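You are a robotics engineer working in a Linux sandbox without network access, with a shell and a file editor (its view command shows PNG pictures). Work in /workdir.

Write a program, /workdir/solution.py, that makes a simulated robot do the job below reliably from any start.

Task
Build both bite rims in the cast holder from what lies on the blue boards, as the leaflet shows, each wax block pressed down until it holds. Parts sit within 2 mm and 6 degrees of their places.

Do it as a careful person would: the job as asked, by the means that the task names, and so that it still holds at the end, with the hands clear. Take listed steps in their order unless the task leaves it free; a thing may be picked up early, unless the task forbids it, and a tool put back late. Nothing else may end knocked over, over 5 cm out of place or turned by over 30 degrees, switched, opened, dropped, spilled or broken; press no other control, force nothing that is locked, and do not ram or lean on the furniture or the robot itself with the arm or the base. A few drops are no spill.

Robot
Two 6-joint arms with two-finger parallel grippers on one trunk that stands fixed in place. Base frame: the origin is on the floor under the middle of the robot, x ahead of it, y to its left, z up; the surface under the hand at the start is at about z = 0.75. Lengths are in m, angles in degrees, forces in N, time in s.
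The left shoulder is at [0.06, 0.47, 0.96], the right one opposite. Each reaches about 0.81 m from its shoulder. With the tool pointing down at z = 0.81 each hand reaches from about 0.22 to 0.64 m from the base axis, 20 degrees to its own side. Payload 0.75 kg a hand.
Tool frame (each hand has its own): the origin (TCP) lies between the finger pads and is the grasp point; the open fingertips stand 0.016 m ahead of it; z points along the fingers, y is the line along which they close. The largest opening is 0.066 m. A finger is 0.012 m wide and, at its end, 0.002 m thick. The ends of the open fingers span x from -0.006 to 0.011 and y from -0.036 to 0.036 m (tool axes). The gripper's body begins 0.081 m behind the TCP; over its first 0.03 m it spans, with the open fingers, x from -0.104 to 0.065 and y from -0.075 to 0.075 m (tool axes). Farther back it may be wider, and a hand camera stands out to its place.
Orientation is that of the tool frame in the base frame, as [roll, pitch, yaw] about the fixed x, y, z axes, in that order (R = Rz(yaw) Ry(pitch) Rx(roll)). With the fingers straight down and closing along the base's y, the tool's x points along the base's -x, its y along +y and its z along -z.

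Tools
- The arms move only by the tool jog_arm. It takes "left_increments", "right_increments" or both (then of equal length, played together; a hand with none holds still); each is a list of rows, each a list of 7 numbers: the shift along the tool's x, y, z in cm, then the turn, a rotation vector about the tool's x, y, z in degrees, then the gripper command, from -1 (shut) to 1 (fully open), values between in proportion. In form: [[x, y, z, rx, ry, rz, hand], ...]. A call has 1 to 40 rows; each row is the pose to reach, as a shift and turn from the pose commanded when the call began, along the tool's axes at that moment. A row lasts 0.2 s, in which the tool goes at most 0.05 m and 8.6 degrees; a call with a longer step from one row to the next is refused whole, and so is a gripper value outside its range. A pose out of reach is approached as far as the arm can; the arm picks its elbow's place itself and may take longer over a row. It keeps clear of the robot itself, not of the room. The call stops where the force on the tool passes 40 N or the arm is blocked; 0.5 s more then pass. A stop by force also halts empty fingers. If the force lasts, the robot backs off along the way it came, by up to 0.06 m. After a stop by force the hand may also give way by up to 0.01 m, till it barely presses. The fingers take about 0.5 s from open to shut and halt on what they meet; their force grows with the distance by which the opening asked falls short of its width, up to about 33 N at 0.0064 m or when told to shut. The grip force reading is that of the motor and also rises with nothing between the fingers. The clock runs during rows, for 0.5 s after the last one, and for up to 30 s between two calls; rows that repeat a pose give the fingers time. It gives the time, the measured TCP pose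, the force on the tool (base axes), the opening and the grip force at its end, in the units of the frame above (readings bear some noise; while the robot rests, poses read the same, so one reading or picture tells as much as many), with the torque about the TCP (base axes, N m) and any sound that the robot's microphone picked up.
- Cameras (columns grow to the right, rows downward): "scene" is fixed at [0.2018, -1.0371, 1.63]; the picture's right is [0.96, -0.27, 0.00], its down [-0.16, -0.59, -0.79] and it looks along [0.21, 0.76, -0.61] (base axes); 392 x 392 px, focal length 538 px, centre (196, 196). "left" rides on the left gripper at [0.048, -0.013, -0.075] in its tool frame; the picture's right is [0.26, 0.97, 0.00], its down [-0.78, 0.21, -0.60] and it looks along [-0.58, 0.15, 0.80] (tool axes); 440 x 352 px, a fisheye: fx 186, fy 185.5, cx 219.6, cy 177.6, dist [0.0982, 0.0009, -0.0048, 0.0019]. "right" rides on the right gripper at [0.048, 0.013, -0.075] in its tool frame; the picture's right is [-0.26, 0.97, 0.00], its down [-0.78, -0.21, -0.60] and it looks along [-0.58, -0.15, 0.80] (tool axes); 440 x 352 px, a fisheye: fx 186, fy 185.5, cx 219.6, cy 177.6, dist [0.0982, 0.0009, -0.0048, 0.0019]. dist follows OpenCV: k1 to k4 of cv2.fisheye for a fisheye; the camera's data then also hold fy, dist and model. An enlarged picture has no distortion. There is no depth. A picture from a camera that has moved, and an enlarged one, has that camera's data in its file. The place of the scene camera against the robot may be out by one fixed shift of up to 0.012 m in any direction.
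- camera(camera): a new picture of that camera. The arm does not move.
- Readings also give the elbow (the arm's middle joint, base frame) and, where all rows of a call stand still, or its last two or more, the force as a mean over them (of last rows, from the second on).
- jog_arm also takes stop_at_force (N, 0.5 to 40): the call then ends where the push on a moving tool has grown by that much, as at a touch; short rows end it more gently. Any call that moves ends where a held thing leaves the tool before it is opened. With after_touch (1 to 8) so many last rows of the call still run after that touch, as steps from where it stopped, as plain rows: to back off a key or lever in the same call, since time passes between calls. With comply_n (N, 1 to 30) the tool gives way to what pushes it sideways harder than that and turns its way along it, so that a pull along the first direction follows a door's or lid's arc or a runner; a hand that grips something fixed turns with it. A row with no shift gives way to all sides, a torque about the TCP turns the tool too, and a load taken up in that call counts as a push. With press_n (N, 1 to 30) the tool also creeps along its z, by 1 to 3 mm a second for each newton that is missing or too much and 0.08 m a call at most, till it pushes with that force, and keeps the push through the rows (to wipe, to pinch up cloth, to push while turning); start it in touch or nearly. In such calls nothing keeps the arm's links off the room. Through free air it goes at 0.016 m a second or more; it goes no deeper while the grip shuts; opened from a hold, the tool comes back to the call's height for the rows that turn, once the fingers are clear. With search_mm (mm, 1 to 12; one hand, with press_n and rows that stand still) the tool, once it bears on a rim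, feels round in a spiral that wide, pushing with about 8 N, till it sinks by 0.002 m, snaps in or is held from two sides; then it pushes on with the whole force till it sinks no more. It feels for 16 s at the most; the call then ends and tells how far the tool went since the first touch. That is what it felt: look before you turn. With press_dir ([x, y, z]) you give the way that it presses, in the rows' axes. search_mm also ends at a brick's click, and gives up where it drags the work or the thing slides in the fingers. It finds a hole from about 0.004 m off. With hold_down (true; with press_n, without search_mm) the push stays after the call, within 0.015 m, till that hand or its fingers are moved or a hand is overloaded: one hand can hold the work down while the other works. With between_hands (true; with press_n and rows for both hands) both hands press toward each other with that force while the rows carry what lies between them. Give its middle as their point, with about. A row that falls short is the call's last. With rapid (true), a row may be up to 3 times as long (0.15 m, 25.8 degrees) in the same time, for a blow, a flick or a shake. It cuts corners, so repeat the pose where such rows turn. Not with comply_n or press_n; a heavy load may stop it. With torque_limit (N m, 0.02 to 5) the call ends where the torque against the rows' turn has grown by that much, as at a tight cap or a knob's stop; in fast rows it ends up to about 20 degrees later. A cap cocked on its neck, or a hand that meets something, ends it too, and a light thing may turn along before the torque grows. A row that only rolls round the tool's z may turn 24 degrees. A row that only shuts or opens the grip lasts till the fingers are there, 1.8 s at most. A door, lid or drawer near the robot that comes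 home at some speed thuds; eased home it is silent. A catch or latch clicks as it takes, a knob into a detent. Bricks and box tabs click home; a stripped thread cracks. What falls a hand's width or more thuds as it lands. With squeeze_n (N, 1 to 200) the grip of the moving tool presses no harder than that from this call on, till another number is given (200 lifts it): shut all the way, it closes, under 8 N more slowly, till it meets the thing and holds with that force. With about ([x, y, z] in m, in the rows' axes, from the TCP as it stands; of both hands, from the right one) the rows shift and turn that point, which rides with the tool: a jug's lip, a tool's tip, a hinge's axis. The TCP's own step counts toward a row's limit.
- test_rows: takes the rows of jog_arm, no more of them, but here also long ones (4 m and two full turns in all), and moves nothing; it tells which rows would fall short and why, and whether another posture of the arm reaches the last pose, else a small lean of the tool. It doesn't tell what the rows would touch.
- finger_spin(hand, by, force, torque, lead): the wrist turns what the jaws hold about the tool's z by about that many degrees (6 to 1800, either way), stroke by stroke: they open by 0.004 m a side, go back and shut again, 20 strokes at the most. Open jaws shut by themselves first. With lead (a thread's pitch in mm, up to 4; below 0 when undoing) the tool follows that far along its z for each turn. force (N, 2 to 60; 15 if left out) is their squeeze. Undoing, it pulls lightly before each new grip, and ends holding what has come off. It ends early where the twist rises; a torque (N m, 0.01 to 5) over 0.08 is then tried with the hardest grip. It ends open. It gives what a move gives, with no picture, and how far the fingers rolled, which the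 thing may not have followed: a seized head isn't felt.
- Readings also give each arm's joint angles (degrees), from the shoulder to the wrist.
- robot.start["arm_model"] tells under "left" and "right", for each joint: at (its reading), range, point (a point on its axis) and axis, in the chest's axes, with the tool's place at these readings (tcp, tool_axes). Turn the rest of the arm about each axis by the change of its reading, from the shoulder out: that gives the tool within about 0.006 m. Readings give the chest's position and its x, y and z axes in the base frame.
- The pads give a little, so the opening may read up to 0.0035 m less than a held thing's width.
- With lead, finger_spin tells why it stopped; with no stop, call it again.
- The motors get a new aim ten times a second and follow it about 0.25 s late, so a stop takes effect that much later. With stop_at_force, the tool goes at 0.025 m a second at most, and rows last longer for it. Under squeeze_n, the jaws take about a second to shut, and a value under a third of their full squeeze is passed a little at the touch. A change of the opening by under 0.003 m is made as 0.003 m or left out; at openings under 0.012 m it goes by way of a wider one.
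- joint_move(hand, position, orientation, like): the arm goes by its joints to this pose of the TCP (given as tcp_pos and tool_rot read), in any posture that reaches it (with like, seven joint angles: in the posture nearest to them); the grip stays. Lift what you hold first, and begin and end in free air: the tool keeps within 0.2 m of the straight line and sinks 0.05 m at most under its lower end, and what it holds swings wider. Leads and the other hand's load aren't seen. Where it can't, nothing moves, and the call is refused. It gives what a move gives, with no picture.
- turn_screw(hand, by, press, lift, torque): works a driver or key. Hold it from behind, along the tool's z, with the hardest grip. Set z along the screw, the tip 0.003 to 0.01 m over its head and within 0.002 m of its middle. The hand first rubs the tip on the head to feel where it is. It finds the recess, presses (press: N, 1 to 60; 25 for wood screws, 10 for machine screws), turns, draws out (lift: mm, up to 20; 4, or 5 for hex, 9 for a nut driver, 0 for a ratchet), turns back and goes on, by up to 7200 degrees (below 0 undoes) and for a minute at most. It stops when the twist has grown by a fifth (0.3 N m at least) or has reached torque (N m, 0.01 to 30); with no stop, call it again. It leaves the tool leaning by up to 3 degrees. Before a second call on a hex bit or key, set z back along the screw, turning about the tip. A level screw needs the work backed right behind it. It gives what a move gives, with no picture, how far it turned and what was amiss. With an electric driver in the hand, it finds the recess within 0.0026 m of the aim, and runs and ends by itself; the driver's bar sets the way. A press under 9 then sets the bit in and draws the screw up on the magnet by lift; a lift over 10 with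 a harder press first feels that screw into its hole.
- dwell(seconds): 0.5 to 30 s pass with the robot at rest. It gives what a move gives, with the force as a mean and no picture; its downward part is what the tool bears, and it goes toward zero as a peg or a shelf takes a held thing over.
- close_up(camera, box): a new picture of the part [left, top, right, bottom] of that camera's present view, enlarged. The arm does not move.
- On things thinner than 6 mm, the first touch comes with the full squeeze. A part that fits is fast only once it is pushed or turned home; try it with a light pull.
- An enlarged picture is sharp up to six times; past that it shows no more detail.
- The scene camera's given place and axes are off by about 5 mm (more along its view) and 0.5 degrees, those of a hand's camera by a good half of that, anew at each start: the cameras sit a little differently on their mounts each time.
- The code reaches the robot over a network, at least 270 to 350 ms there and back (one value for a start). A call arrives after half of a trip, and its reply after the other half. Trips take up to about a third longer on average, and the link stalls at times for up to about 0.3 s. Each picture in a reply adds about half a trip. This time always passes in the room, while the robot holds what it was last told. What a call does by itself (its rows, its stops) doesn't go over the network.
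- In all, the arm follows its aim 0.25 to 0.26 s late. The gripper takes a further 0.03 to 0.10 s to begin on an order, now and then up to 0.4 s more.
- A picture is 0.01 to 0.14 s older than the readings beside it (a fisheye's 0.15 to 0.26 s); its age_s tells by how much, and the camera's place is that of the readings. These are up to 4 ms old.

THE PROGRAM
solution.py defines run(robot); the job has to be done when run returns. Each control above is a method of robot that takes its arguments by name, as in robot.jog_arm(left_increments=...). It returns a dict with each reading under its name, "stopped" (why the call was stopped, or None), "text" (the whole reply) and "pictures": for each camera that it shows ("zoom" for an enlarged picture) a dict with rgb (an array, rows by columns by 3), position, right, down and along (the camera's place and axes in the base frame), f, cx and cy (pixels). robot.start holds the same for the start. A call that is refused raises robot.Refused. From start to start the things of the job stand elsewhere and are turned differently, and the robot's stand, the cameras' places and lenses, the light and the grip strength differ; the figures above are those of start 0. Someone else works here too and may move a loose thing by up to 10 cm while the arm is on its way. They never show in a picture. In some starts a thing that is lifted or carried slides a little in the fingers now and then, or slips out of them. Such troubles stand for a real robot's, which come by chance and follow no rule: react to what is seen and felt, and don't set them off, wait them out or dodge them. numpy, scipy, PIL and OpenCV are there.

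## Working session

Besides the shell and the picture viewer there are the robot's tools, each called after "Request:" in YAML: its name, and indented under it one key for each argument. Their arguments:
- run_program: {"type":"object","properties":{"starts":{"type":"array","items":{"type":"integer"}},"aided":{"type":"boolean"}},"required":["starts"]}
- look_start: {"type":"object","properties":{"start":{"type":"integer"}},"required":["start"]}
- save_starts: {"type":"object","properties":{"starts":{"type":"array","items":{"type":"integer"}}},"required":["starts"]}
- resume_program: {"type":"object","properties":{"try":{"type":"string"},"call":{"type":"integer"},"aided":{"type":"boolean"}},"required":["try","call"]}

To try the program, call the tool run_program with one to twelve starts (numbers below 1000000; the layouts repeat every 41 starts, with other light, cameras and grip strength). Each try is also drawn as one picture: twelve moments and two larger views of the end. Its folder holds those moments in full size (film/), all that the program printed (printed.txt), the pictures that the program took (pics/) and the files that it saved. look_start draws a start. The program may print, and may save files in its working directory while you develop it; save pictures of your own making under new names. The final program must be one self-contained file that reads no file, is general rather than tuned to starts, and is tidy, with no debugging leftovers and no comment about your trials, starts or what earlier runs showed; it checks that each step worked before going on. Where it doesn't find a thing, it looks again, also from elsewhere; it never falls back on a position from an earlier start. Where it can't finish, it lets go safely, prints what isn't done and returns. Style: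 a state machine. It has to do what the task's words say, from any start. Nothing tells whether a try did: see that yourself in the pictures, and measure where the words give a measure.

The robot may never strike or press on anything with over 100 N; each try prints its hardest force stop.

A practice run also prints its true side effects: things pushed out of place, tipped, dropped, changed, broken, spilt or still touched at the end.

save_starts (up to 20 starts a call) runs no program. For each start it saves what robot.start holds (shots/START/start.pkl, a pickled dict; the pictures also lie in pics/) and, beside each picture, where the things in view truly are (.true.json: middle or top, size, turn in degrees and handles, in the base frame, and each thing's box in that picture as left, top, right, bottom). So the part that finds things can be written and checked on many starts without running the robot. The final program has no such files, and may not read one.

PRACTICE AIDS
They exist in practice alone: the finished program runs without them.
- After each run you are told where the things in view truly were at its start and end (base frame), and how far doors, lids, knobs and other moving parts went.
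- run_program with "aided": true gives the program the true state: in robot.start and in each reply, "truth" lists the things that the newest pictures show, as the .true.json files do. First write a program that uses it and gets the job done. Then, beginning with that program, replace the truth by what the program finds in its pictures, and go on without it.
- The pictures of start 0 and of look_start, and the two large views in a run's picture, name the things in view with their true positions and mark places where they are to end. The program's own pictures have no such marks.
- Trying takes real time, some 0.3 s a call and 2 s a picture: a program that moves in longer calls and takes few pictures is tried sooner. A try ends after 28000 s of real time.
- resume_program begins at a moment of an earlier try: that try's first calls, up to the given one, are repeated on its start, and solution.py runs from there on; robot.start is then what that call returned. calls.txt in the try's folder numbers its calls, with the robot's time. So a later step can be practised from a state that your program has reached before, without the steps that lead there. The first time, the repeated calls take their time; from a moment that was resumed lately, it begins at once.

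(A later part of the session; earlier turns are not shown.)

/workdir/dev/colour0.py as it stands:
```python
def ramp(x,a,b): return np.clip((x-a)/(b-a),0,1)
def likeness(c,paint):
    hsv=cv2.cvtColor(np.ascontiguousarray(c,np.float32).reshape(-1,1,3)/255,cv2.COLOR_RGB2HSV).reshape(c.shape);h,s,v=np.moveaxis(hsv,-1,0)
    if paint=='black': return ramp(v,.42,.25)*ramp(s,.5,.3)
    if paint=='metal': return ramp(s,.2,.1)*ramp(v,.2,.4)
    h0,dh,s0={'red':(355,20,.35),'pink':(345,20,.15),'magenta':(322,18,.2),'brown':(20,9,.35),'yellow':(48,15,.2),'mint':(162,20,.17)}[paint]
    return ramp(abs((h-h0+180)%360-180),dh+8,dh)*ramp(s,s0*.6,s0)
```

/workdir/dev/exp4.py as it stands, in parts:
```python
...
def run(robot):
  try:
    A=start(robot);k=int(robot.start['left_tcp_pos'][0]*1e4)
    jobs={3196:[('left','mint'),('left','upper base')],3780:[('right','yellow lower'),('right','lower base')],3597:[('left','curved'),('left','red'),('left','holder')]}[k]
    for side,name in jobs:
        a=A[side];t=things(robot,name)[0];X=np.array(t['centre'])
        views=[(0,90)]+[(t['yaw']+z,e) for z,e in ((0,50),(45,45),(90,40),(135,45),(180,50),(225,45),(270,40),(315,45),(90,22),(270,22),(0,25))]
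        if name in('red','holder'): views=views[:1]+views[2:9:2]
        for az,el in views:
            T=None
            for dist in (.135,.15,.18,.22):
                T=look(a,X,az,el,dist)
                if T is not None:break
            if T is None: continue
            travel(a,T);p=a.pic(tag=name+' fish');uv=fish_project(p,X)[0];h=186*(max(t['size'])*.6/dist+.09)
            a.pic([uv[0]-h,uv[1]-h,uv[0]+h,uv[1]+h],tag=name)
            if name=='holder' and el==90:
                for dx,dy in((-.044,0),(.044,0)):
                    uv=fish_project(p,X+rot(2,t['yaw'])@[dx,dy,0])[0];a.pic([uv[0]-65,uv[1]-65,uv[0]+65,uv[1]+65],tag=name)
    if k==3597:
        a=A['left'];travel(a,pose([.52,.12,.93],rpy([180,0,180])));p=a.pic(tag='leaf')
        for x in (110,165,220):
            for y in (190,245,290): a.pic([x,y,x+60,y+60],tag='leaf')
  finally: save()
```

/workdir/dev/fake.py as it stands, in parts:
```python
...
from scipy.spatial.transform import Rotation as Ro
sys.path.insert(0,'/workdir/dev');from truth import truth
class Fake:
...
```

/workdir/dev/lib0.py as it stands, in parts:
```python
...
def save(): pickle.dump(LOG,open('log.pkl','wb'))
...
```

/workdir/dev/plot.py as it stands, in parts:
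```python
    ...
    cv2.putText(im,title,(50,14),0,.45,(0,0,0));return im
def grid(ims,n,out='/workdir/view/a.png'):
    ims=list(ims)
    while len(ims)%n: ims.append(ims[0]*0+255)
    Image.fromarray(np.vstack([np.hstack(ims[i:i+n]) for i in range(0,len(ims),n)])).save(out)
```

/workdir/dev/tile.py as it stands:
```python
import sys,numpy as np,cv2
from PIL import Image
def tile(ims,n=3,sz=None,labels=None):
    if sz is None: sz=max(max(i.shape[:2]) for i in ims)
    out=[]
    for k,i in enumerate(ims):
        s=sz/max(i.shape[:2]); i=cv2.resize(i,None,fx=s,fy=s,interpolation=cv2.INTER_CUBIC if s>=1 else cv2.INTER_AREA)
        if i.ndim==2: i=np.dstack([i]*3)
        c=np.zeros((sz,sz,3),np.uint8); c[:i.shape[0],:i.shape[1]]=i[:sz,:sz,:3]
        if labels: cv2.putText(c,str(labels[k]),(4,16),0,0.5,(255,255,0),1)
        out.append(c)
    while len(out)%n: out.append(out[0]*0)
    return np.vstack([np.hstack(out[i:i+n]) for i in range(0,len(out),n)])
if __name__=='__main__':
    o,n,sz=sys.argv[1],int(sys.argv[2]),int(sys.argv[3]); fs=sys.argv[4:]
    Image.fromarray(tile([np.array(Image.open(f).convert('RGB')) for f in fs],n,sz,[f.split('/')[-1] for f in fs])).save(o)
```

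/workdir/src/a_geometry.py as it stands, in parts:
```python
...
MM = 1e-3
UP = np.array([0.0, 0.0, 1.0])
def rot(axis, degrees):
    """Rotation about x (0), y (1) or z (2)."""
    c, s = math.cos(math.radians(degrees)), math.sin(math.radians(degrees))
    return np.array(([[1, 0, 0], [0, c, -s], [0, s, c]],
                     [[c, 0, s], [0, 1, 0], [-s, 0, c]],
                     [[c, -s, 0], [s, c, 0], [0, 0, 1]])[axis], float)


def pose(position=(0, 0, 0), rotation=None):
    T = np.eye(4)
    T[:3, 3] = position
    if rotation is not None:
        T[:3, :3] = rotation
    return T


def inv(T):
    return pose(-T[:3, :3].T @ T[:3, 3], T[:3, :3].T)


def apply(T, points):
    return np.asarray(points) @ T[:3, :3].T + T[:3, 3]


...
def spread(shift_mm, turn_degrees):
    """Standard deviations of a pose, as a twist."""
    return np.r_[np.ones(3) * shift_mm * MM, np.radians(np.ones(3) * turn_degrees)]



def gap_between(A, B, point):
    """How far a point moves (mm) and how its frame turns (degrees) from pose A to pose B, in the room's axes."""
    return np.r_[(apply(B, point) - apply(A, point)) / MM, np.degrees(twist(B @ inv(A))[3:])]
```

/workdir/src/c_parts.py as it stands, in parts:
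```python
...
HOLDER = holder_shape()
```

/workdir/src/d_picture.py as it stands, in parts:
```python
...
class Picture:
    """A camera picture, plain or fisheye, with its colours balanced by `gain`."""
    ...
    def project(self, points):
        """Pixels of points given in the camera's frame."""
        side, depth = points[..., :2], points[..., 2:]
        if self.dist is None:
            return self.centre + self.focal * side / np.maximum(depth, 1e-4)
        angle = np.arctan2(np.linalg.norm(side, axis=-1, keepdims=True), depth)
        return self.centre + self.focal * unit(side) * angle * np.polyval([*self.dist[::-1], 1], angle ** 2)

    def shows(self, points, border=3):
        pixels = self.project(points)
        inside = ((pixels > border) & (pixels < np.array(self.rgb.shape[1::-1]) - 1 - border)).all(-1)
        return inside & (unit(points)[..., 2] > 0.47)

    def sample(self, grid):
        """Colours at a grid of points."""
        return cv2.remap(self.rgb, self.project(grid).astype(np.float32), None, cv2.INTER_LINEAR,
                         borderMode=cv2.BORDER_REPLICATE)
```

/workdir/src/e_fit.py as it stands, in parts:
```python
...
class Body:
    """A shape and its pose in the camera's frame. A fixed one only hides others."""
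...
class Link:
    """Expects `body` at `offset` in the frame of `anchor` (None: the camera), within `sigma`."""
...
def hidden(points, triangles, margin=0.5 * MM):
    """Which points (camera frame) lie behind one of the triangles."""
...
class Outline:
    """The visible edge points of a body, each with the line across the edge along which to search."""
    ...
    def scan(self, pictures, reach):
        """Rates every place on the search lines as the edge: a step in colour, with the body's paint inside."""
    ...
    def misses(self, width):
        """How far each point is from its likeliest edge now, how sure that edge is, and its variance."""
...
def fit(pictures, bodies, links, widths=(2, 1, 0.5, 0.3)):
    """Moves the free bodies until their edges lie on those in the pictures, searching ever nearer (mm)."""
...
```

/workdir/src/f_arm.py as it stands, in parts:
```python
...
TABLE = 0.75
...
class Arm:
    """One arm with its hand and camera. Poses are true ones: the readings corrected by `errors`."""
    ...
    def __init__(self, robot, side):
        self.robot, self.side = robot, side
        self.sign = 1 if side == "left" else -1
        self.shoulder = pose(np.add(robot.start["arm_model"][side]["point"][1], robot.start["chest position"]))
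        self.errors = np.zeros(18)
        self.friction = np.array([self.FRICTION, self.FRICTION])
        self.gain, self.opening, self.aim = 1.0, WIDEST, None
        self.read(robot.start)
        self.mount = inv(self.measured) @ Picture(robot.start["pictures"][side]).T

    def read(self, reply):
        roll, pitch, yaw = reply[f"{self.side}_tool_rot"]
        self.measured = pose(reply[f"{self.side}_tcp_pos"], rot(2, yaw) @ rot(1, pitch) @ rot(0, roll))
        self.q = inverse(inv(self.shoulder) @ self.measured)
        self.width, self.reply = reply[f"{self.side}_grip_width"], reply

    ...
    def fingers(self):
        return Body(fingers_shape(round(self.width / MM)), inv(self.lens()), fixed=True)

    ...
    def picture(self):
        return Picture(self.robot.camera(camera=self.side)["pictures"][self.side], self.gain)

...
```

```bash
cd /workdir/dev; cat > vis.py <<'E'
import sys,pickle,time,glob,os; sys.path.insert(0,'/workdir/dev')
from PIL import Image
from tile import tile
for f in sorted(glob.glob('/workdir/src/*.py')): exec(compile(open(f).read(),f,'exec'))
if 'likeness' not in globals(): exec(open('/workdir/dev/colour0.py').read())
np.set_printoptions(precision=2,suppress=True,linewidth=200)
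def u8(rgb,g=.8): return np.clip(255*(np.maximum(rgb,0)/255)**g,0,255).astype('u1')
def draw(pic,bodies,S=1,crop=None,text=None):
    im=cv2.resize(u8(pic.rgb),None,fx=S,fy=S,interpolation=cv2.INTER_CUBIC)
    tri=np.concatenate([apply(b.T,b.shape.triangles) for b in bodies]);U=[]
    for b in bodies:
        o=Outline(b,tri,[pic])
        if len(o.index)<4: continue
        o.scan([pic],1*MM);sure=o.misses(.3*MM)[1];uv=(pic.project(o.points)+.5)*S-.5
        if not b.fixed: U.append(uv)
        for p,s in zip(uv,sure): cv2.circle(im,tuple((p*16).astype(int)),int(10*S**.7),(0,255,0) if s>.5 else (255,255,0) if b.fixed else (255,0,255),-1,cv2.LINE_AA,4)
    if crop and U:
        U=np.concatenate(U);c=(U.min(0)+U.max(0))/2;h=max(np.ptp(U,axis=0).max()*.6,30);im=cv2.getRectSubPix(im,(int(2*h),int(2*h)),tuple(map(float,c)))
    return im
def show(ims,n=4,sz=440,labels=None,out='/workdir/view/a.png'): Image.fromarray(tile(ims,n,sz,labels)).save(out)
def load(run):
    L=pickle.load(open(f'/workdir/runs/{run}/log.pkl','rb'))
    for e in L:
        for p in e.get('reply',{}).get('pictures',{}).values():
            if p['rgb'].ndim<3: p['rgb']=cv2.imdecode(p['rgb'],-1)
    return L
def true_pose(t,shape): 
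    T=pose(t['centre'],rot(2,t['yaw']));return T@pose(-shape.middle)
class Rb:
    def __init__(s,L): s.start=L[0]['reply']
def replay(L):
    """yields (entry, arm) with the arm's readings up to date"""
    arms={s:Arm(Rb(L),s) for s in('left','right')}
    for e in L[1:]:
        if 'reply' not in e: continue
        if 'left_tcp_pos' in e['reply']:
            for a in arms.values(): a.read(e['reply'])
        yield e,arms
S11=[0,1,2,3,4,5,7,8,10,12,14,16]
E
cat > t.py <<'E'
from vis import *
ims=[];lab=[]
for s in S11:
    L=load(f'011_start{s}')
    sv=[e for e in L if e.get('tag')=='survey']
    for k in (4,13):
        e=sv[k];ims.append(list(e['reply']['pictures'].values())[0]['rgb']);lab.append(f'{s} {e["kw"]["camera"]}')
show(ims,6,320,lab)
E
python t.py
```

```text
(no output)
```

View /workdir/view/a.png

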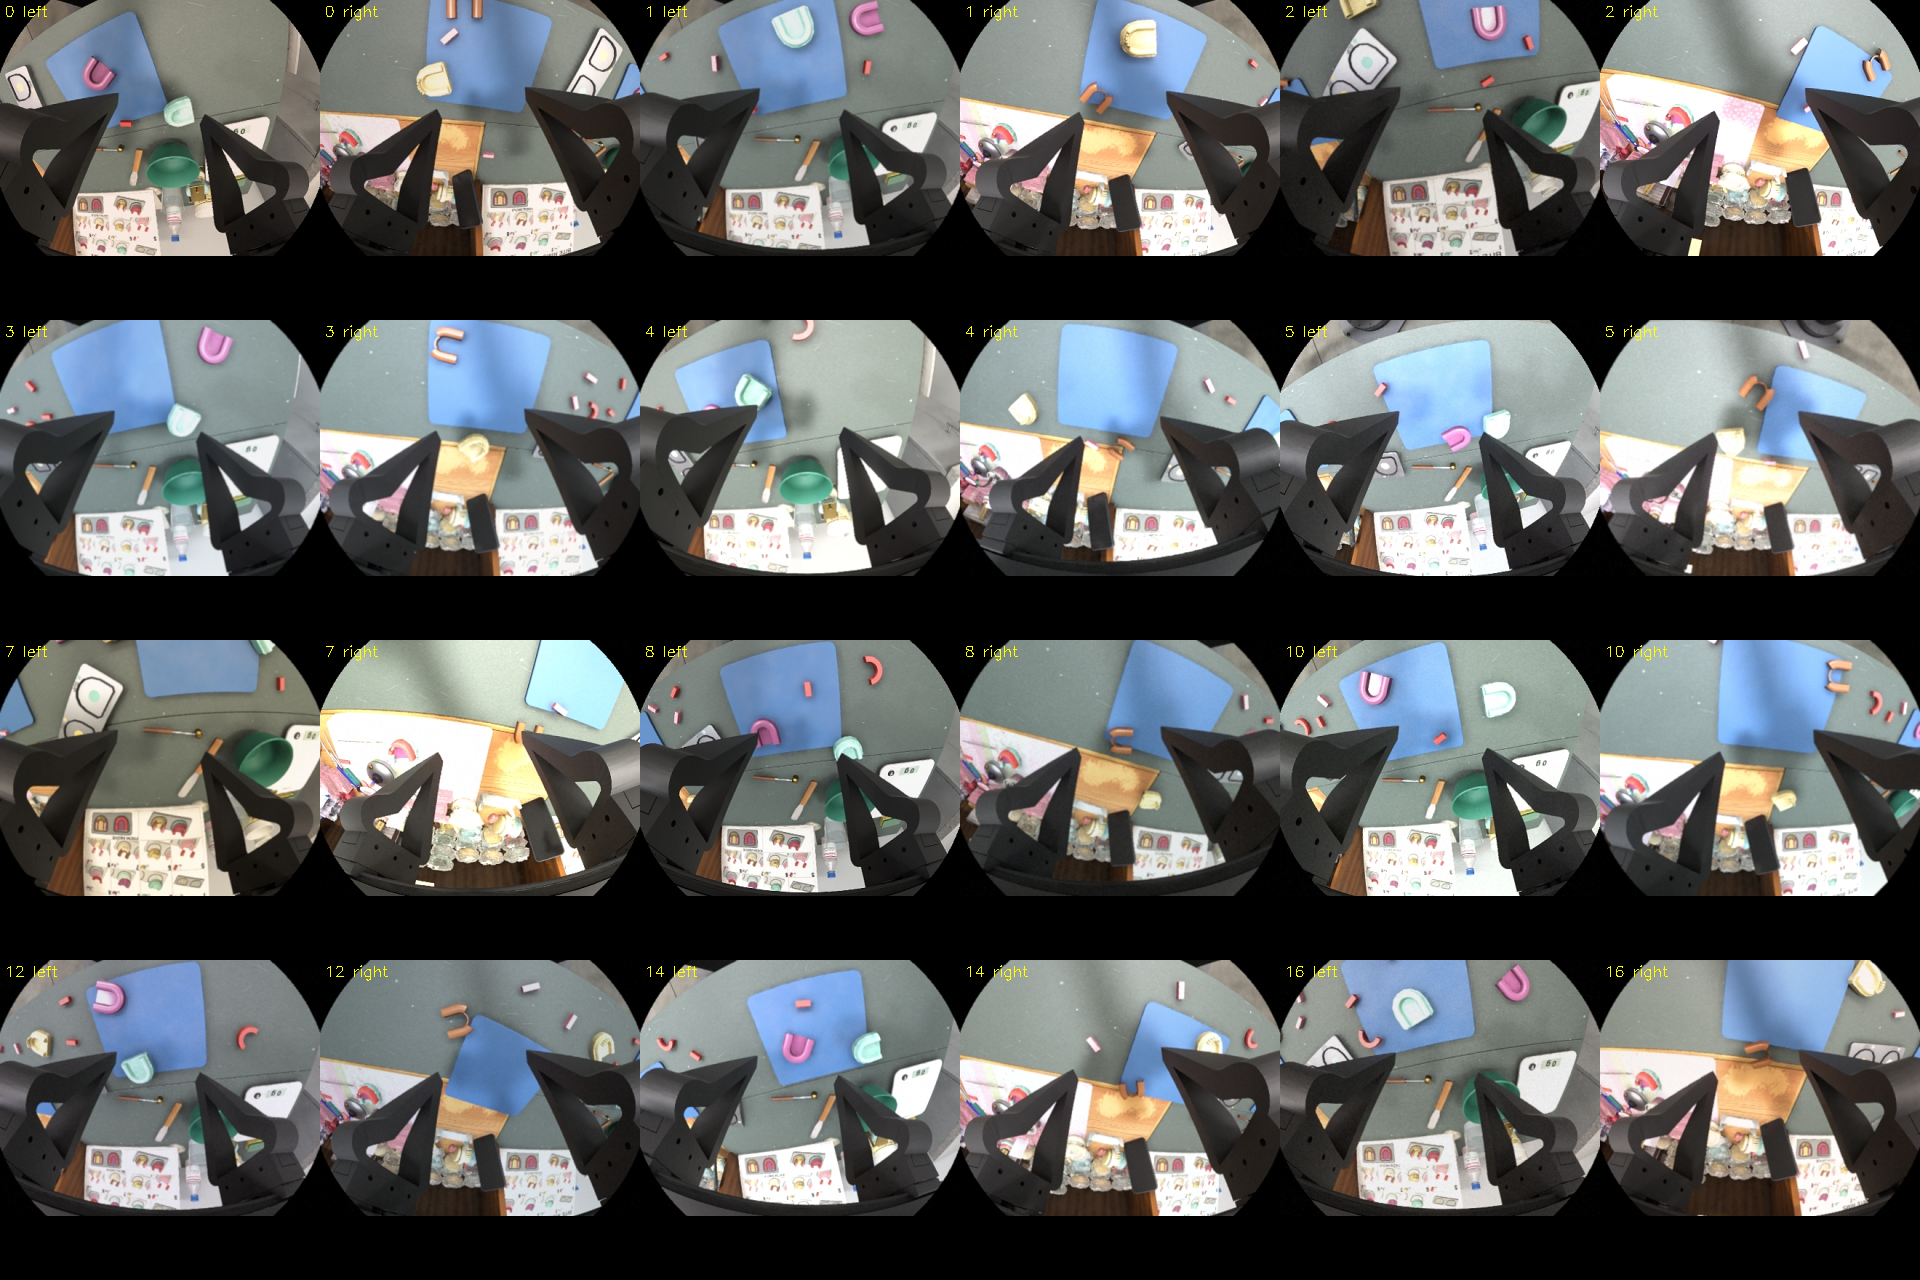

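```bash
cd /workdir/dev; cat > t.py <<'E'
from vis import *
ims=[];lab=[]
for s in S11:
    L=load(f'011_start{s}')
    sv=[e for e in L if e.get('tag')=='cand']
    for e in sv:
        ims.append(list(e['reply']['pictures'].values())[0]['rgb']);lab.append(f'{s}{e["kw"]["camera"][0]}')
print(len(ims),ims[0].shape)
show(ims,13,150,lab)
E
python t.py
```

```text
115 (440, 440, 3)
```

View /workdir/view/a.png

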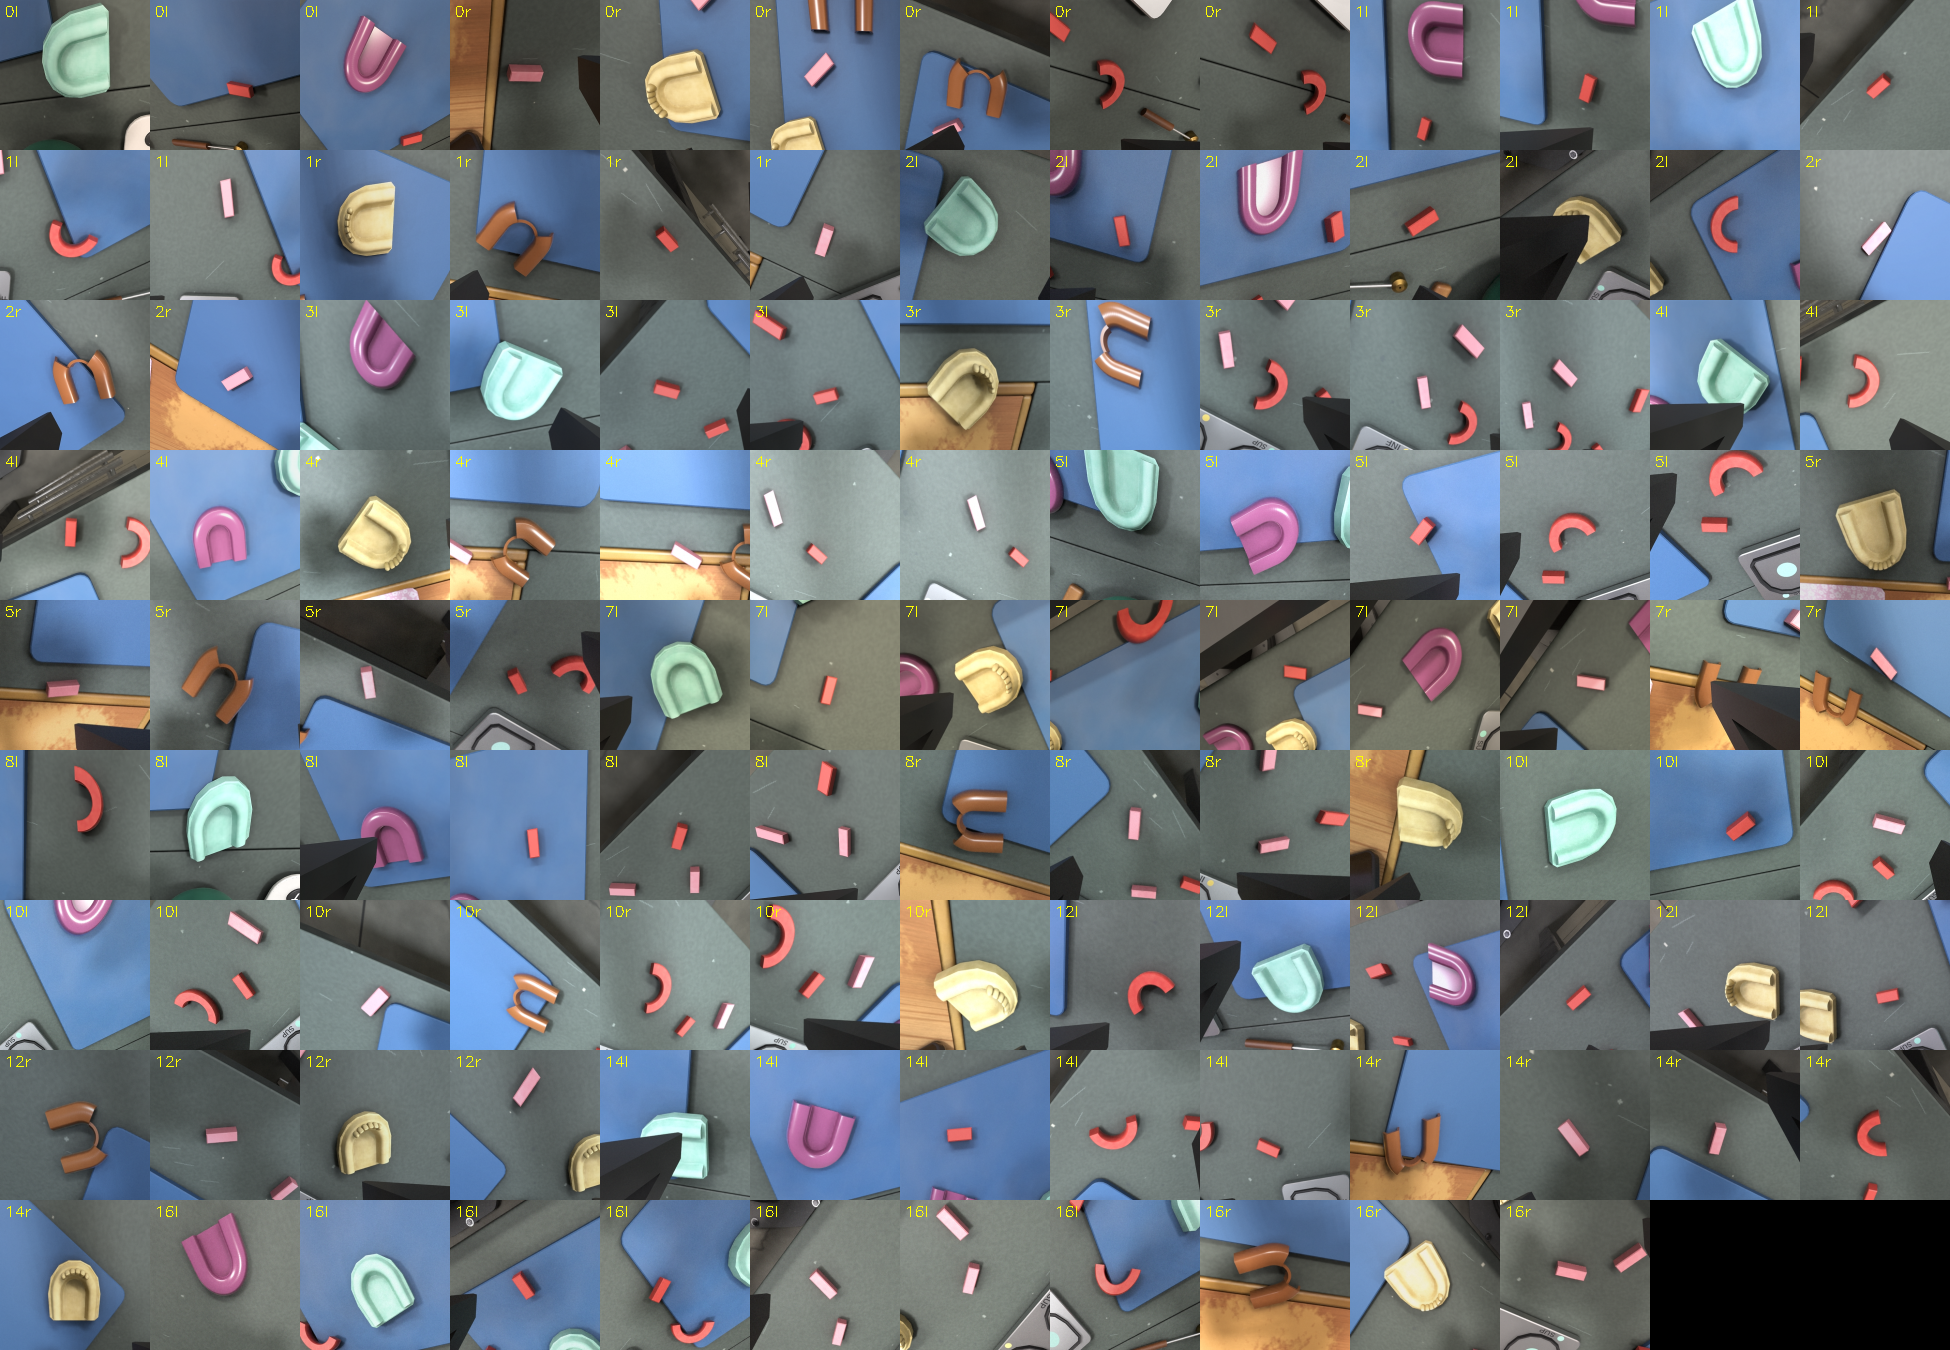

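```bash
cd /workdir/dev; cat > t.py <<'E'
from vis import *
L=load('011_start0')
k=[i for i,e in enumerate(L) if e.get('tag')=='holder'][0]
for e in L[k:k+2]:
    p=list(e['reply']['pictures'].values())[0];print({k:(v if k!='rgb' else v.shape) for k,v in p.items()},e['kw'])
print(L[k-1]['reply'])
E
python t.py; cat fitfingers.py; cat fitholder.py
```

```text
{'position': array([0.34, 0.03, 0.94]), 'right': array([ 0.68,  0.73, -0.07]), 'down': array([ 0.49, -0.38,  0.78]), 'along': array([ 0.55, -0.56, -0.62]), 'f': 186.0, 'cx': 219.6, 'cy': 177.6, 'fy': 185.5, 'dist': array([ 0.1,  0. , -0. ,  0. ]), 'model': 'fisheye', 'age_s': 0.225, 'rgb': (352, 440, 3)} {'camera': 'left'}
{'position': array([0.34, 0.03, 0.94]), 'right': array([ 0.68,  0.73, -0.07]), 'down': array([ 0.49, -0.38,  0.78]), 'along': array([ 0.55, -0.56, -0.62]), 'f': 267.5, 'cx': 217.6, 'cy': 337.9, 'age_s': 0.229, 'rgb': (440, 440, 3)} {'camera': 'left', 'box': [110, 14, 331, 234]}
{'stopped': None, 'text': "clock: 48.3\nleft_tcp_pos: [0.3844, -0.0201, 0.8789]\nleft_tool_rot: [180.0, 15.2, 123.0]\nleft_contact_force: [-5.8, 7.6, -1.0]\nleft_mean force: [-6.04, 8.82, -1.67]\nleft_moment: [-0.15, -0.29, -0.01]\nleft_grip_width: 0.066\nleft_gripper_force: 0.1\nleft_joint angles: [56.5, 41.8, 0.0, 62.1, 0.1, 60.9, -0.6]\nleft_elbow: [0.195, 0.266, 1.1439]\nright_tcp_pos: [0.2996, -0.4685, 0.9998]\nright_tool_rot: [-179.9, 0.2, -180.0]\nright_contact_force: [0.5, 0.7, 0.4]\nright_mean force: [1.27, 0.07, 0.02]\nright_moment: [0.02, 0.0, -0.05]\nright_grip_width: 0.066\nright_gripper_force: 0.1\nright_joint angles: [0.5, -21.5, 0.0, 123.3, -0.1, 78.1, 0.4]\nright_elbow: [0.0059, -0.4698, 1.2611]\nleft joints allow a turn about the tool's z of: [170.0, -170.0]\nchest position: [0.0, -0.0, 0.96]\nchest axes: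 [[1.0, 0.0, 0.0], [0.0, 1.0, 0.0], [0.0, 0.0, 1.0]]", 'clock': 48.3, 'left_tcp_pos': [0.3844, -0.0201, 0.8789], 'left_tool_rot': [180.0, 15.2, 123.0], 'left_contact_force': [-5.8, 7.6, -1.0], 'left_mean force': [-6.04, 8.82, -1.67], 'left_moment': [-0.15, -0.29, -0.01], 'left_grip_width': 0.066, 'left_gripper_force': 0.1, 'left_joint angles': [56.5, 41.8, 0.0, 62.1, 0.1, 60.9, -0.6], 'left_elbow': [0.195, 0.266, 1.1439], 'right_tcp_pos': [0.2996, -0.4685, 0.9998], 'right_tool_rot': [-179.9, 0.2, -180.0], 'right_contact_force': [0.5, 0.7, 0.4], 'right_mean force': [1.27, 0.07, 0.02], 'right_moment': [0.02, 0.0, -0.05], 'right_grip_width': 0.066, 'right_gripper_force': 0.1, 'right_joint angles': [0.5, -21.5, 0.0, 123.3, -0.1, 78.1, 0.4], 'right_elbow': [0.0059, -0.4698, 1.2611], "left joints allow a turn about the tool's z of": [170.0, -170.0], 'chest position': [0.0, -0.0, 0.96], 'chest axes': [[1.0, 0.0, 0.0], [0.0, 1.0, 0.0], [0.0, 0.0, 1.0]], 'truth': [{'name': 'twin cast holder', 'centre': [0.395, -0.041, 0.758], 'size': [0.176, 0.086, 0.016], 'yaw': 169.0, 'tilt': 0, 'foot_top_z': [0.75, 0.766]}, {'name': 'mint upper jaw cast', 'centre': [0.518, 0.297, 0.766], 'size': [0.058, 0.057, 0.023], 'yaw': 4.0, 'tilt': 8, 'foot_top_z': [0.75, 0.783]}, {'name': 'upper baseplate', 'centre': [0.404, 0.167, 0.763], 'size': [0.056, 0.055, 0.01], 'yaw': 33.0, 'tilt': 0, 'foot_top_z': [0.758, 0.768]}, {'name': 'yellow lower jaw cast', 'centre': [0.458, -0.357, 0.774], 'size': [0.058, 0.057, 0.032], 'yaw': 17.0, 'tilt': 0, 'foot_top_z': [0.758, 0.79]}, {'name': 'lower baseplate', 'centre': [0.329, -0.312, 0.763], 'size': [0.056, 0.045, 0.01], 'yaw': -84.0, 'tilt': 0, 'foot_top_z': [0.758, 0.768]}, {'name': 'curved wax block', 'centre': [0.545, -0.027, 0.756], 'size': [0.049, 0.026,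 0.012], 'yaw': -147.0, 'tilt': 0, 'foot_top_z': [0.75, 0.762]}, {'name': 'straight red wax block', 'centre': [0.513, 0.185, 0.764], 'size': [0.01, 0.024, 0.012], 'yaw': -16.0, 'tilt': 0, 'foot_top_z': [0.758, 0.77]}, {'name': 'straight red wax block', 'centre': [0.516, -0.102, 0.756], 'size': [0.01, 0.024, 0.012], 'yaw': -15.0, 'tilt': 0, 'foot_top_z': [0.75, 0.762]}, {'name': 'straight pink wax block', 'centre': [0.648, -0.227, 0.756], 'size': [0.01, 0.029, 0.012], 'yaw': -6.0, 'tilt': 0, 'foot_top_z': [0.75, 0.762]}, {'name': 'straight pink wax block', 'centre': [0.382, -0.33, 0.764], 'size': [0.01, 0.029, 0.012], 'yaw': 44.0, 'tilt': 0, 'foot_top_z': [0.758, 0.77]}, {'name': 'left bite rim board', 'centre': [0.421, 0.174, 0.754], 'size': [0.2, 0.19, 0.008], 'yaw': -86.0, 'tilt': 0, 'foot_top_z': [0.75, 0.758]}, {'name': 'brass flame snuffer', 'centre': [0.577, 0.092, 0.756], 'size': [0.114, 0.017, 0.018], 'yaw': -100.0, 'tilt': 5, 'foot_top_z': [0.742, 0.769]}, {'name': 'right bite rim board', 'centre': [0.412, -0.271, 0.754], 'size': [0.2, 0.19, 0.008], 'yaw': -93.0, 'tilt': 0, 'foot_top_z': [0.75, 0.758]}, {'name': 'plaster mixing spatula', 'centre': [0.683, 0.141, 0.755], 'size': [0.186, 0.022, 0.011], 'yaw': -28.0, 'tilt': 0, 'foot_top_z': [0.75, 0.761]}, {'name': 'green mixing bowl', 'centre': [0.63, 0.26, 0.788], 'size': [0.12, 0.117, 0.076], 'yaw': -90.0, 'tilt': 0, 'foot_top_z': [0.75, 0.826]}, {'name': 'mint cast with wax rim', 'centre': [0.632, -0.638, 0.766], 'size': [0.063, 0.06, 0.031], 'yaw': -88.0, 'tilt': 0, 'foot_top_z': [0.751, 0.782]}], 'pictures': {}}
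from vis import *
MOUNT={('006_start8','left'):[-.06,-1.46,-1.95,-.11,.11,.07],('006_start8','right'):[-.51,3.47,-1.11,.02,.23,.16],('006_start16','left'):[2.07,-.47,-2.94,.15,.22,.1],('006_start16','right'):[1.98,.51,1.04,0,.06,.02]}
G={}
for run in('009_start0','009_start13','006_start8','006_start16'):
    for l in load(run):
        if l['kind']=='pic' and l['tag'] in('finger','holder'):
            key=(run,l['side']);pic=Picture(l['pic']);M=inv(l['T'])@pic.T
            if run[:3]=='006' and l['box'] is not None: continue
            if key in MOUNT: M=M@untwist(np.array(MOUNT[key])*spread(1,1))
            G.setdefault(key,dict(T=inv(M),T0=inv(M),V=[],sg=spread(.5,.2) if key in MOUNT else spread(3,.3)))['V'].append((pic,l.get('width',.066)/MM))
P=dict(P_fingers);keys=[k for k in P if k not in('z1',)]
for it,w in enumerate([3,3,2,2,1.5,1,1,.7,.5,.5,.4]):
    n=len(keys);H=np.zeros((n+6*len(G),)*2);g=np.zeros(len(H));H[:n,:n]=np.eye(n)/3**2;g[:n]=[(P_fingers[k]-P[k])/9 for k in keys];cache={}
    for gi,(key,d) in enumerate(G.items()):
        sl=np.r_[:n,n+6*gi:n+6*gi+6];s6=sl[n:]
        H[s6,s6]+=d['sg']**-2;g[s6]-=twist(inv(d['T0'])@d['T'])/d['sg']**2
        for pic,wd in d['V']:
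            wd=round(wd)
            if wd not in cache:
                sh=m_fingers(P,wd);cache[wd]=sh,np.array([(m_fingers({**P,k:P[k]+1e-3},wd).ends-sh.ends)/1e-3 for k in keys])
            sh,D=cache[wd];b=Body(sh,d['T']);o=Outline(b,apply(b.T,sh.triangles),[pic]);o.scan([pic],2.5*w*MM)
            J,miss,wt=o.equations(w*MM);e=sh.edge[o.index];s=sh.share[o.index][None,:,None]
            wt=wt*(sh.points[o.index][:,2]>-.054)*.3
            Jp=((D[:,e,0]*(1-s)+D[:,e,1]*s)*J[None,:,:3]).sum(2).T;A=np.c_[Jp,J]
            H[np.ix_(sl,sl)]+=A.T*wt@A;g[sl]+=A.T@(wt*miss)
    x=np.linalg.solve(H,g)
    for k,v in zip(keys,x): P[k]+=v
    for gi,d in enumerate(G.values()): d['T']=d['T']@untwist(x[n+6*gi:n+6*gi+6])
print({k:round(float(v),1) for k,v in P.items()})
ims=[]
for key,d in G.items():
    print(key,twist(inv(d['T0'])@d['T'])/spread(1,1))
    for i in((0,3,7,10) if key[0][:3]=='009' else (1,)): pic,wd=d['V'][i];ims.append(draw(pic,[Body(m_fingers(P,wd),d['T'])],2))
show(ims,4,480)
from fitmodel import *
def dots_init(pic,b,fish=None):
    # move so that the predicted big dots fall on the nearest blobs
    d=[]
    for x,c in((-.045,'mint'),(.045,'yellow')):
        m=likeness(pic.rgb,c)>.4;n,lab,st,cen=cv2.connectedComponentsWithStats(m.astype('u1'))
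        uv=pic.project(apply(b.T,[x,0,.012]));z=apply(b.T,[x,0,.012])[2];A=np.pi*(pic.f*.009/z)**2
        k=[i for i in range(1,n) if .3*A<st[i,4]<2*A]
        if k:
            i=min(k,key=lambda i:np.linalg.norm(cen[i]-uv))
            if np.linalg.norm(cen[i]-uv)<pic.f*.2: d.append((cen[i]-uv)/pic.f)
    if d: d=np.mean(d,0);b.T=untwist([0,0,0,-d[1],d[0],0])@b.T
V=[];meta=[];sh=m_holder(P_holder)
for run in('006_start8','006_start16','008_start15'):
    L=[l for l in load(run) if l['kind']=='pic' and l['tag']=='holder' and l['box'] is not None]
    for l in L:
        pic=Picture(l['pic']);t=[t for t in l['truth'] if 'holder' in t['name']][0]
        W=true_pose(t,sh);b=Body(sh,inv(pic.T)@W);T0=b.T.copy();dots_init(pic,b);dots_init(pic,b)
        fit([pic],[b],[Link(None,b,b.T,spread(8,4))],(5,4,3,2,1.5,1));V.append(([pic],b,T0));meta.append((run,l,W))
print(np.array([b.score for _,b,_ in V]))
P=bundle([v for v in V if v[1].score>.3],m_holder,P_holder,('top','px'),prior=1.5)
sh=m_holder(P)
for p,b,T0 in V: b.shape=sh;fit(p,[b],[Link(None,b,T0,spread(20,8))],(1,.5,.3))
pickle.dump([dict(run=r,side=l['side'],q=l['q'],T=l['T'],C=p[0].T,B=b.T,W=W,score=b.score,doubt=b.doubt) for (r,l,W),(p,b,_) in zip(meta,V)],open('/workdir/dev/holderviews.pkl','wb'))
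show([draw(V[i][0][0],[V[i][1]],2,True) for i in (1,2,5,9,22,25,29,30)],4,470)
```

```bash
cd /workdir/dev; cat > ../src/g_find.py <<'E'

# ------------------------------------------------------------------ finding things

class PlanView:
    """A picture redrawn as seen from straight above, true to scale at the height of `centre`."""

    def __init__(self, picture, blinds, centre, half, pixel):
        ticks = np.arange(-round(half / pixel), round(half / pixel) + 1) * pixel
        self.grid = centre + np.dstack([*np.meshgrid(ticks, ticks), np.zeros((len(ticks),) * 2)])
        points = apply(inv(picture.T), self.grid)
        self.pixel, self.rgb = pixel, picture.sample(points)
        covered = hidden(points[::2, ::2].reshape(-1, 3), apply(blinds.T, blinds.shape.triangles))
        covered = cv2.resize(covered.reshape(points[::2, ::2].shape[:2]).astype(np.uint8), points.shape[:2])
        self.valid = picture.shows(points) & ~cv2.dilate(covered, np.ones((7, 7))).astype(bool)

    def stamp(self, polygons, half):
        """A mask that holds these polygons, given about its middle."""
        half = round(half / self.pixel)
        mask = np.zeros((2 * half + 1,) * 2, np.uint8)
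        for polygon in np.round((polygons[..., :2] / self.pixel + half) * 16).astype(np.int32):
            cv2.fillConvexPoly(mask, polygon, 255, cv2.LINE_8, 4)
        return mask.astype(np.float32) / 255

    def best_matches(self, evidence, templates):
        """For each template, its best rating and the place of that."""
        for template in templates:
            rating = cv2.filter2D(evidence * self.valid, -1, template, borderType=cv2.BORDER_CONSTANT)
            place = np.unravel_index(rating.argmax(), rating.shape)
            yield rating[place], self.grid[place]


def guess_holder(picture, blinds, centre):
    """Likely poses of the holder, from the two dark rims of its pockets."""
    top = 15 * MM
    view = PlanView(picture, blinds, np.r_[centre[:2], TABLE + top], 0.22, 2 * MM)
    light = np.log(view.rgb.mean(2) + 20)
    dark = np.minimum(cv2.morphologyEx(light, cv2.MORPH_BLACKHAT, np.ones((6, 6))), 0.6)
    rims = HOLDER.triangles[(HOLDER.triangles[:, :, 2] > top).all(1)]
    yaws = np.arange(0, 360, 5)
    masks = [view.stamp(rims @ rot(2, yaw).T, 0.1) for yaw in yaws]
    templates = [cv2.GaussianBlur(mask, (0, 0), 0.8) - cv2.GaussianBlur(mask, (0, 0), 4) for mask in masks]
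    matches = list(view.best_matches(dark, templates))
    ratings = np.array([rating for rating, _ in matches])
    best = ratings.argmax()
    opposite = np.where(abs((yaws - yaws[best]) % 360 - 180) < 20, ratings, -np.inf).argmax()
    return [pose(matches[n][1] - top * UP, rot(2, yaws[n])) for n in (best, opposite)]
E
cat > t.py <<'E'
from vis import *
ims=[];lab=[];OUT={}
for s in S11:
    L=load(f'011_start{s}');h=[t for t in L[0]['reply']['truth'] if 'holder' in t['name']][0];W=true_pose(h,HOLDER)
    prev=None
    for e,arms in replay(L):
        if e.get('tag')!='holder': continue
        a=arms[e['kw']['camera']];p=Picture(list(e['reply']['pictures'].values())[0])
        if e['call']=='camera': prev=p;continue
        t0=time.time();G=guess_holder(prev,a.fingers(),W[:3,3]+[.03,-.03,0]);t1=time.time();B=[]
        for g in G:
            b=Body(HOLDER,inv(prev.T)@g);fit([prev,p],[b,a.fingers()],[Link(None,b,b.T,spread(8,4))],(3,2,1.5,1,.5,.3));B.append(b)
        b=max(B,key=lambda b:b.score);g=gap_between(W,prev.T@b.T,[0,0,0])
        print(s,a.side,'%.2f %.2f'%(B[0].score,B[1].score),'seen %d'%(b.seen/MM),g.round(1),'%.2f %.2f'%(t1-t0,time.time()-t1))
        OUT.setdefault((s,a.side),[]).append(dict(q=a.q,B=b.T,doubt=b.doubt,score=b.score,W=W))
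pickle.dump(OUT,open('hv.pkl','wb'))
E
python t.py > /tmp/o.txt; awk '$3<0.6 || $4>$3 {print}' /tmp/o.txt; head -24 /tmp/o.txt; wc -l /tmp/o.txt
```

```text
4 left 0.52 0.22 seen 1349 [ 3.6  1.7  1.3 -1.1 -1.1  0. ] 0.18 0.07
4 right 0.54 0.20 seen 1401 [ 7.8  9.   1.1  0.3 -1.4  2.3] 0.18 0.06
5 right 0.59 0.28 seen 1298 [ 2.4 -3.7  1.3 -0.2 -0.2 -0.2] 0.18 0.07
12 left 0.31 0.18 seen 1349 [ 8.4 17.2 21.3 13.2  0.3 -3.3] 0.17 0.06
0 left 0.78 0.39 seen 1511 [ 3.3 -2.8  2.7 -1.2 -0.5  1.8] 0.18 0.07
0 left 0.80 0.38 seen 1489 [ 2.6  0.7  1.9  0.  -0.   1.7] 0.18 0.07
0 left 0.81 0.28 seen 1565 [-0.9 -0.6  2.2 -0.6 -0.1  1.4] 0.18 0.06
0 left 0.78 0.40 seen 1512 [-0.3 -2.3  2.9 -0.4  0.7  1.5] 0.18 0.06
0 left 0.82 0.36 seen 1389 [-0.1 -4.6  2.9 -1.4 -0.3  1.2] 0.17 0.06
0 left 0.73 0.39 seen 1488 [ 3.9 -1.6  2.6 -0.2  0.1  1.7] 0.17 0.07
0 right 0.82 0.29 seen 1558 [ 1.  -6.  -1.1 -2.3 -1.2  5.1] 0.18 0.06
0 right 0.83 0.27 seen 1469 [ 5.4 -6.5  1.4 -3.  -0.9  4.9] 0.17 0.06
0 right 0.83 0.35 seen 1405 [ 6.  -5.9 -3.  -0.9 -1.2  5.1] 0.18 0.06
0 right 0.79 0.38 seen 1548 [ 6.  -1.3  0.2 -2.8 -0.4  5. ] 0.18 0.07
0 right 0.83 0.29 seen 1480 [-1.  -3.  -2.  -1.1 -1.6  5.1] 0.17 0.05
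0 right 0.80 0.29 seen 1469 [ 2.6 -4.   0.4 -3.3 -0.7  4.6] 0.17 0.06
1 left 0.76 0.23 seen 1463 [ 0.9 -1.1 -0.3 -0.1 -0.9 -0.5] 0.18 0.06
1 left 0.77 0.26 seen 1562 [-1.1 -5.8  0.5 -0.5 -0.7 -1. ] 0.16 0.06
1 left 0.74 0.32 seen 1473 [ 1.4 -3.7 -0.4 -0.4 -0.8 -0.5] 0.16 0.06
1 left 0.77 0.27 seen 1445 [ 1.2 -4.4  1.9 -0.6 -1.  -1. ] 0.17 0.07
1 left 0.65 0.38 seen 1451 [ 1.1 -0.5 -3.1  0.  -0.9 -0.2] 0.16 0.07
1 right 0.72 0.27 seen 1482 [-1.7  4.1  1.7 -0.3 -1.1 -2.1] 0.17 0.06
1 right 0.74 0.28 seen 1404 [-2.4  4.1  4.3  0.3 -1.7 -1.9] 0.17 0.06
1 right 0.78 0.35 seen 1513 [ 0.4 -6.  -4.6 -1.8 -0.7 -2.5] 0.17 0.06
1 right 0.84 0.38 seen 1444 [ 5.8  2.2  7.4 -0.1 -2.4 -2.2] 0.17 0.06
1 right 0.70 0.25 seen 1437 [ 1.1  9.   7.3  1.1 -2.3 -1.7] 0.18 0.07
2 left 0.84 0.29 seen 1446 [-6.1  4.8  2.  -0.8  2.1  1.8] 0.17 0.05
2 left 0.83 0.25 seen 1531 [-5.9 -1.2  6.5 -1.1  1.9  1.8] 0.17 0.06
131 /tmp/o.txt
```

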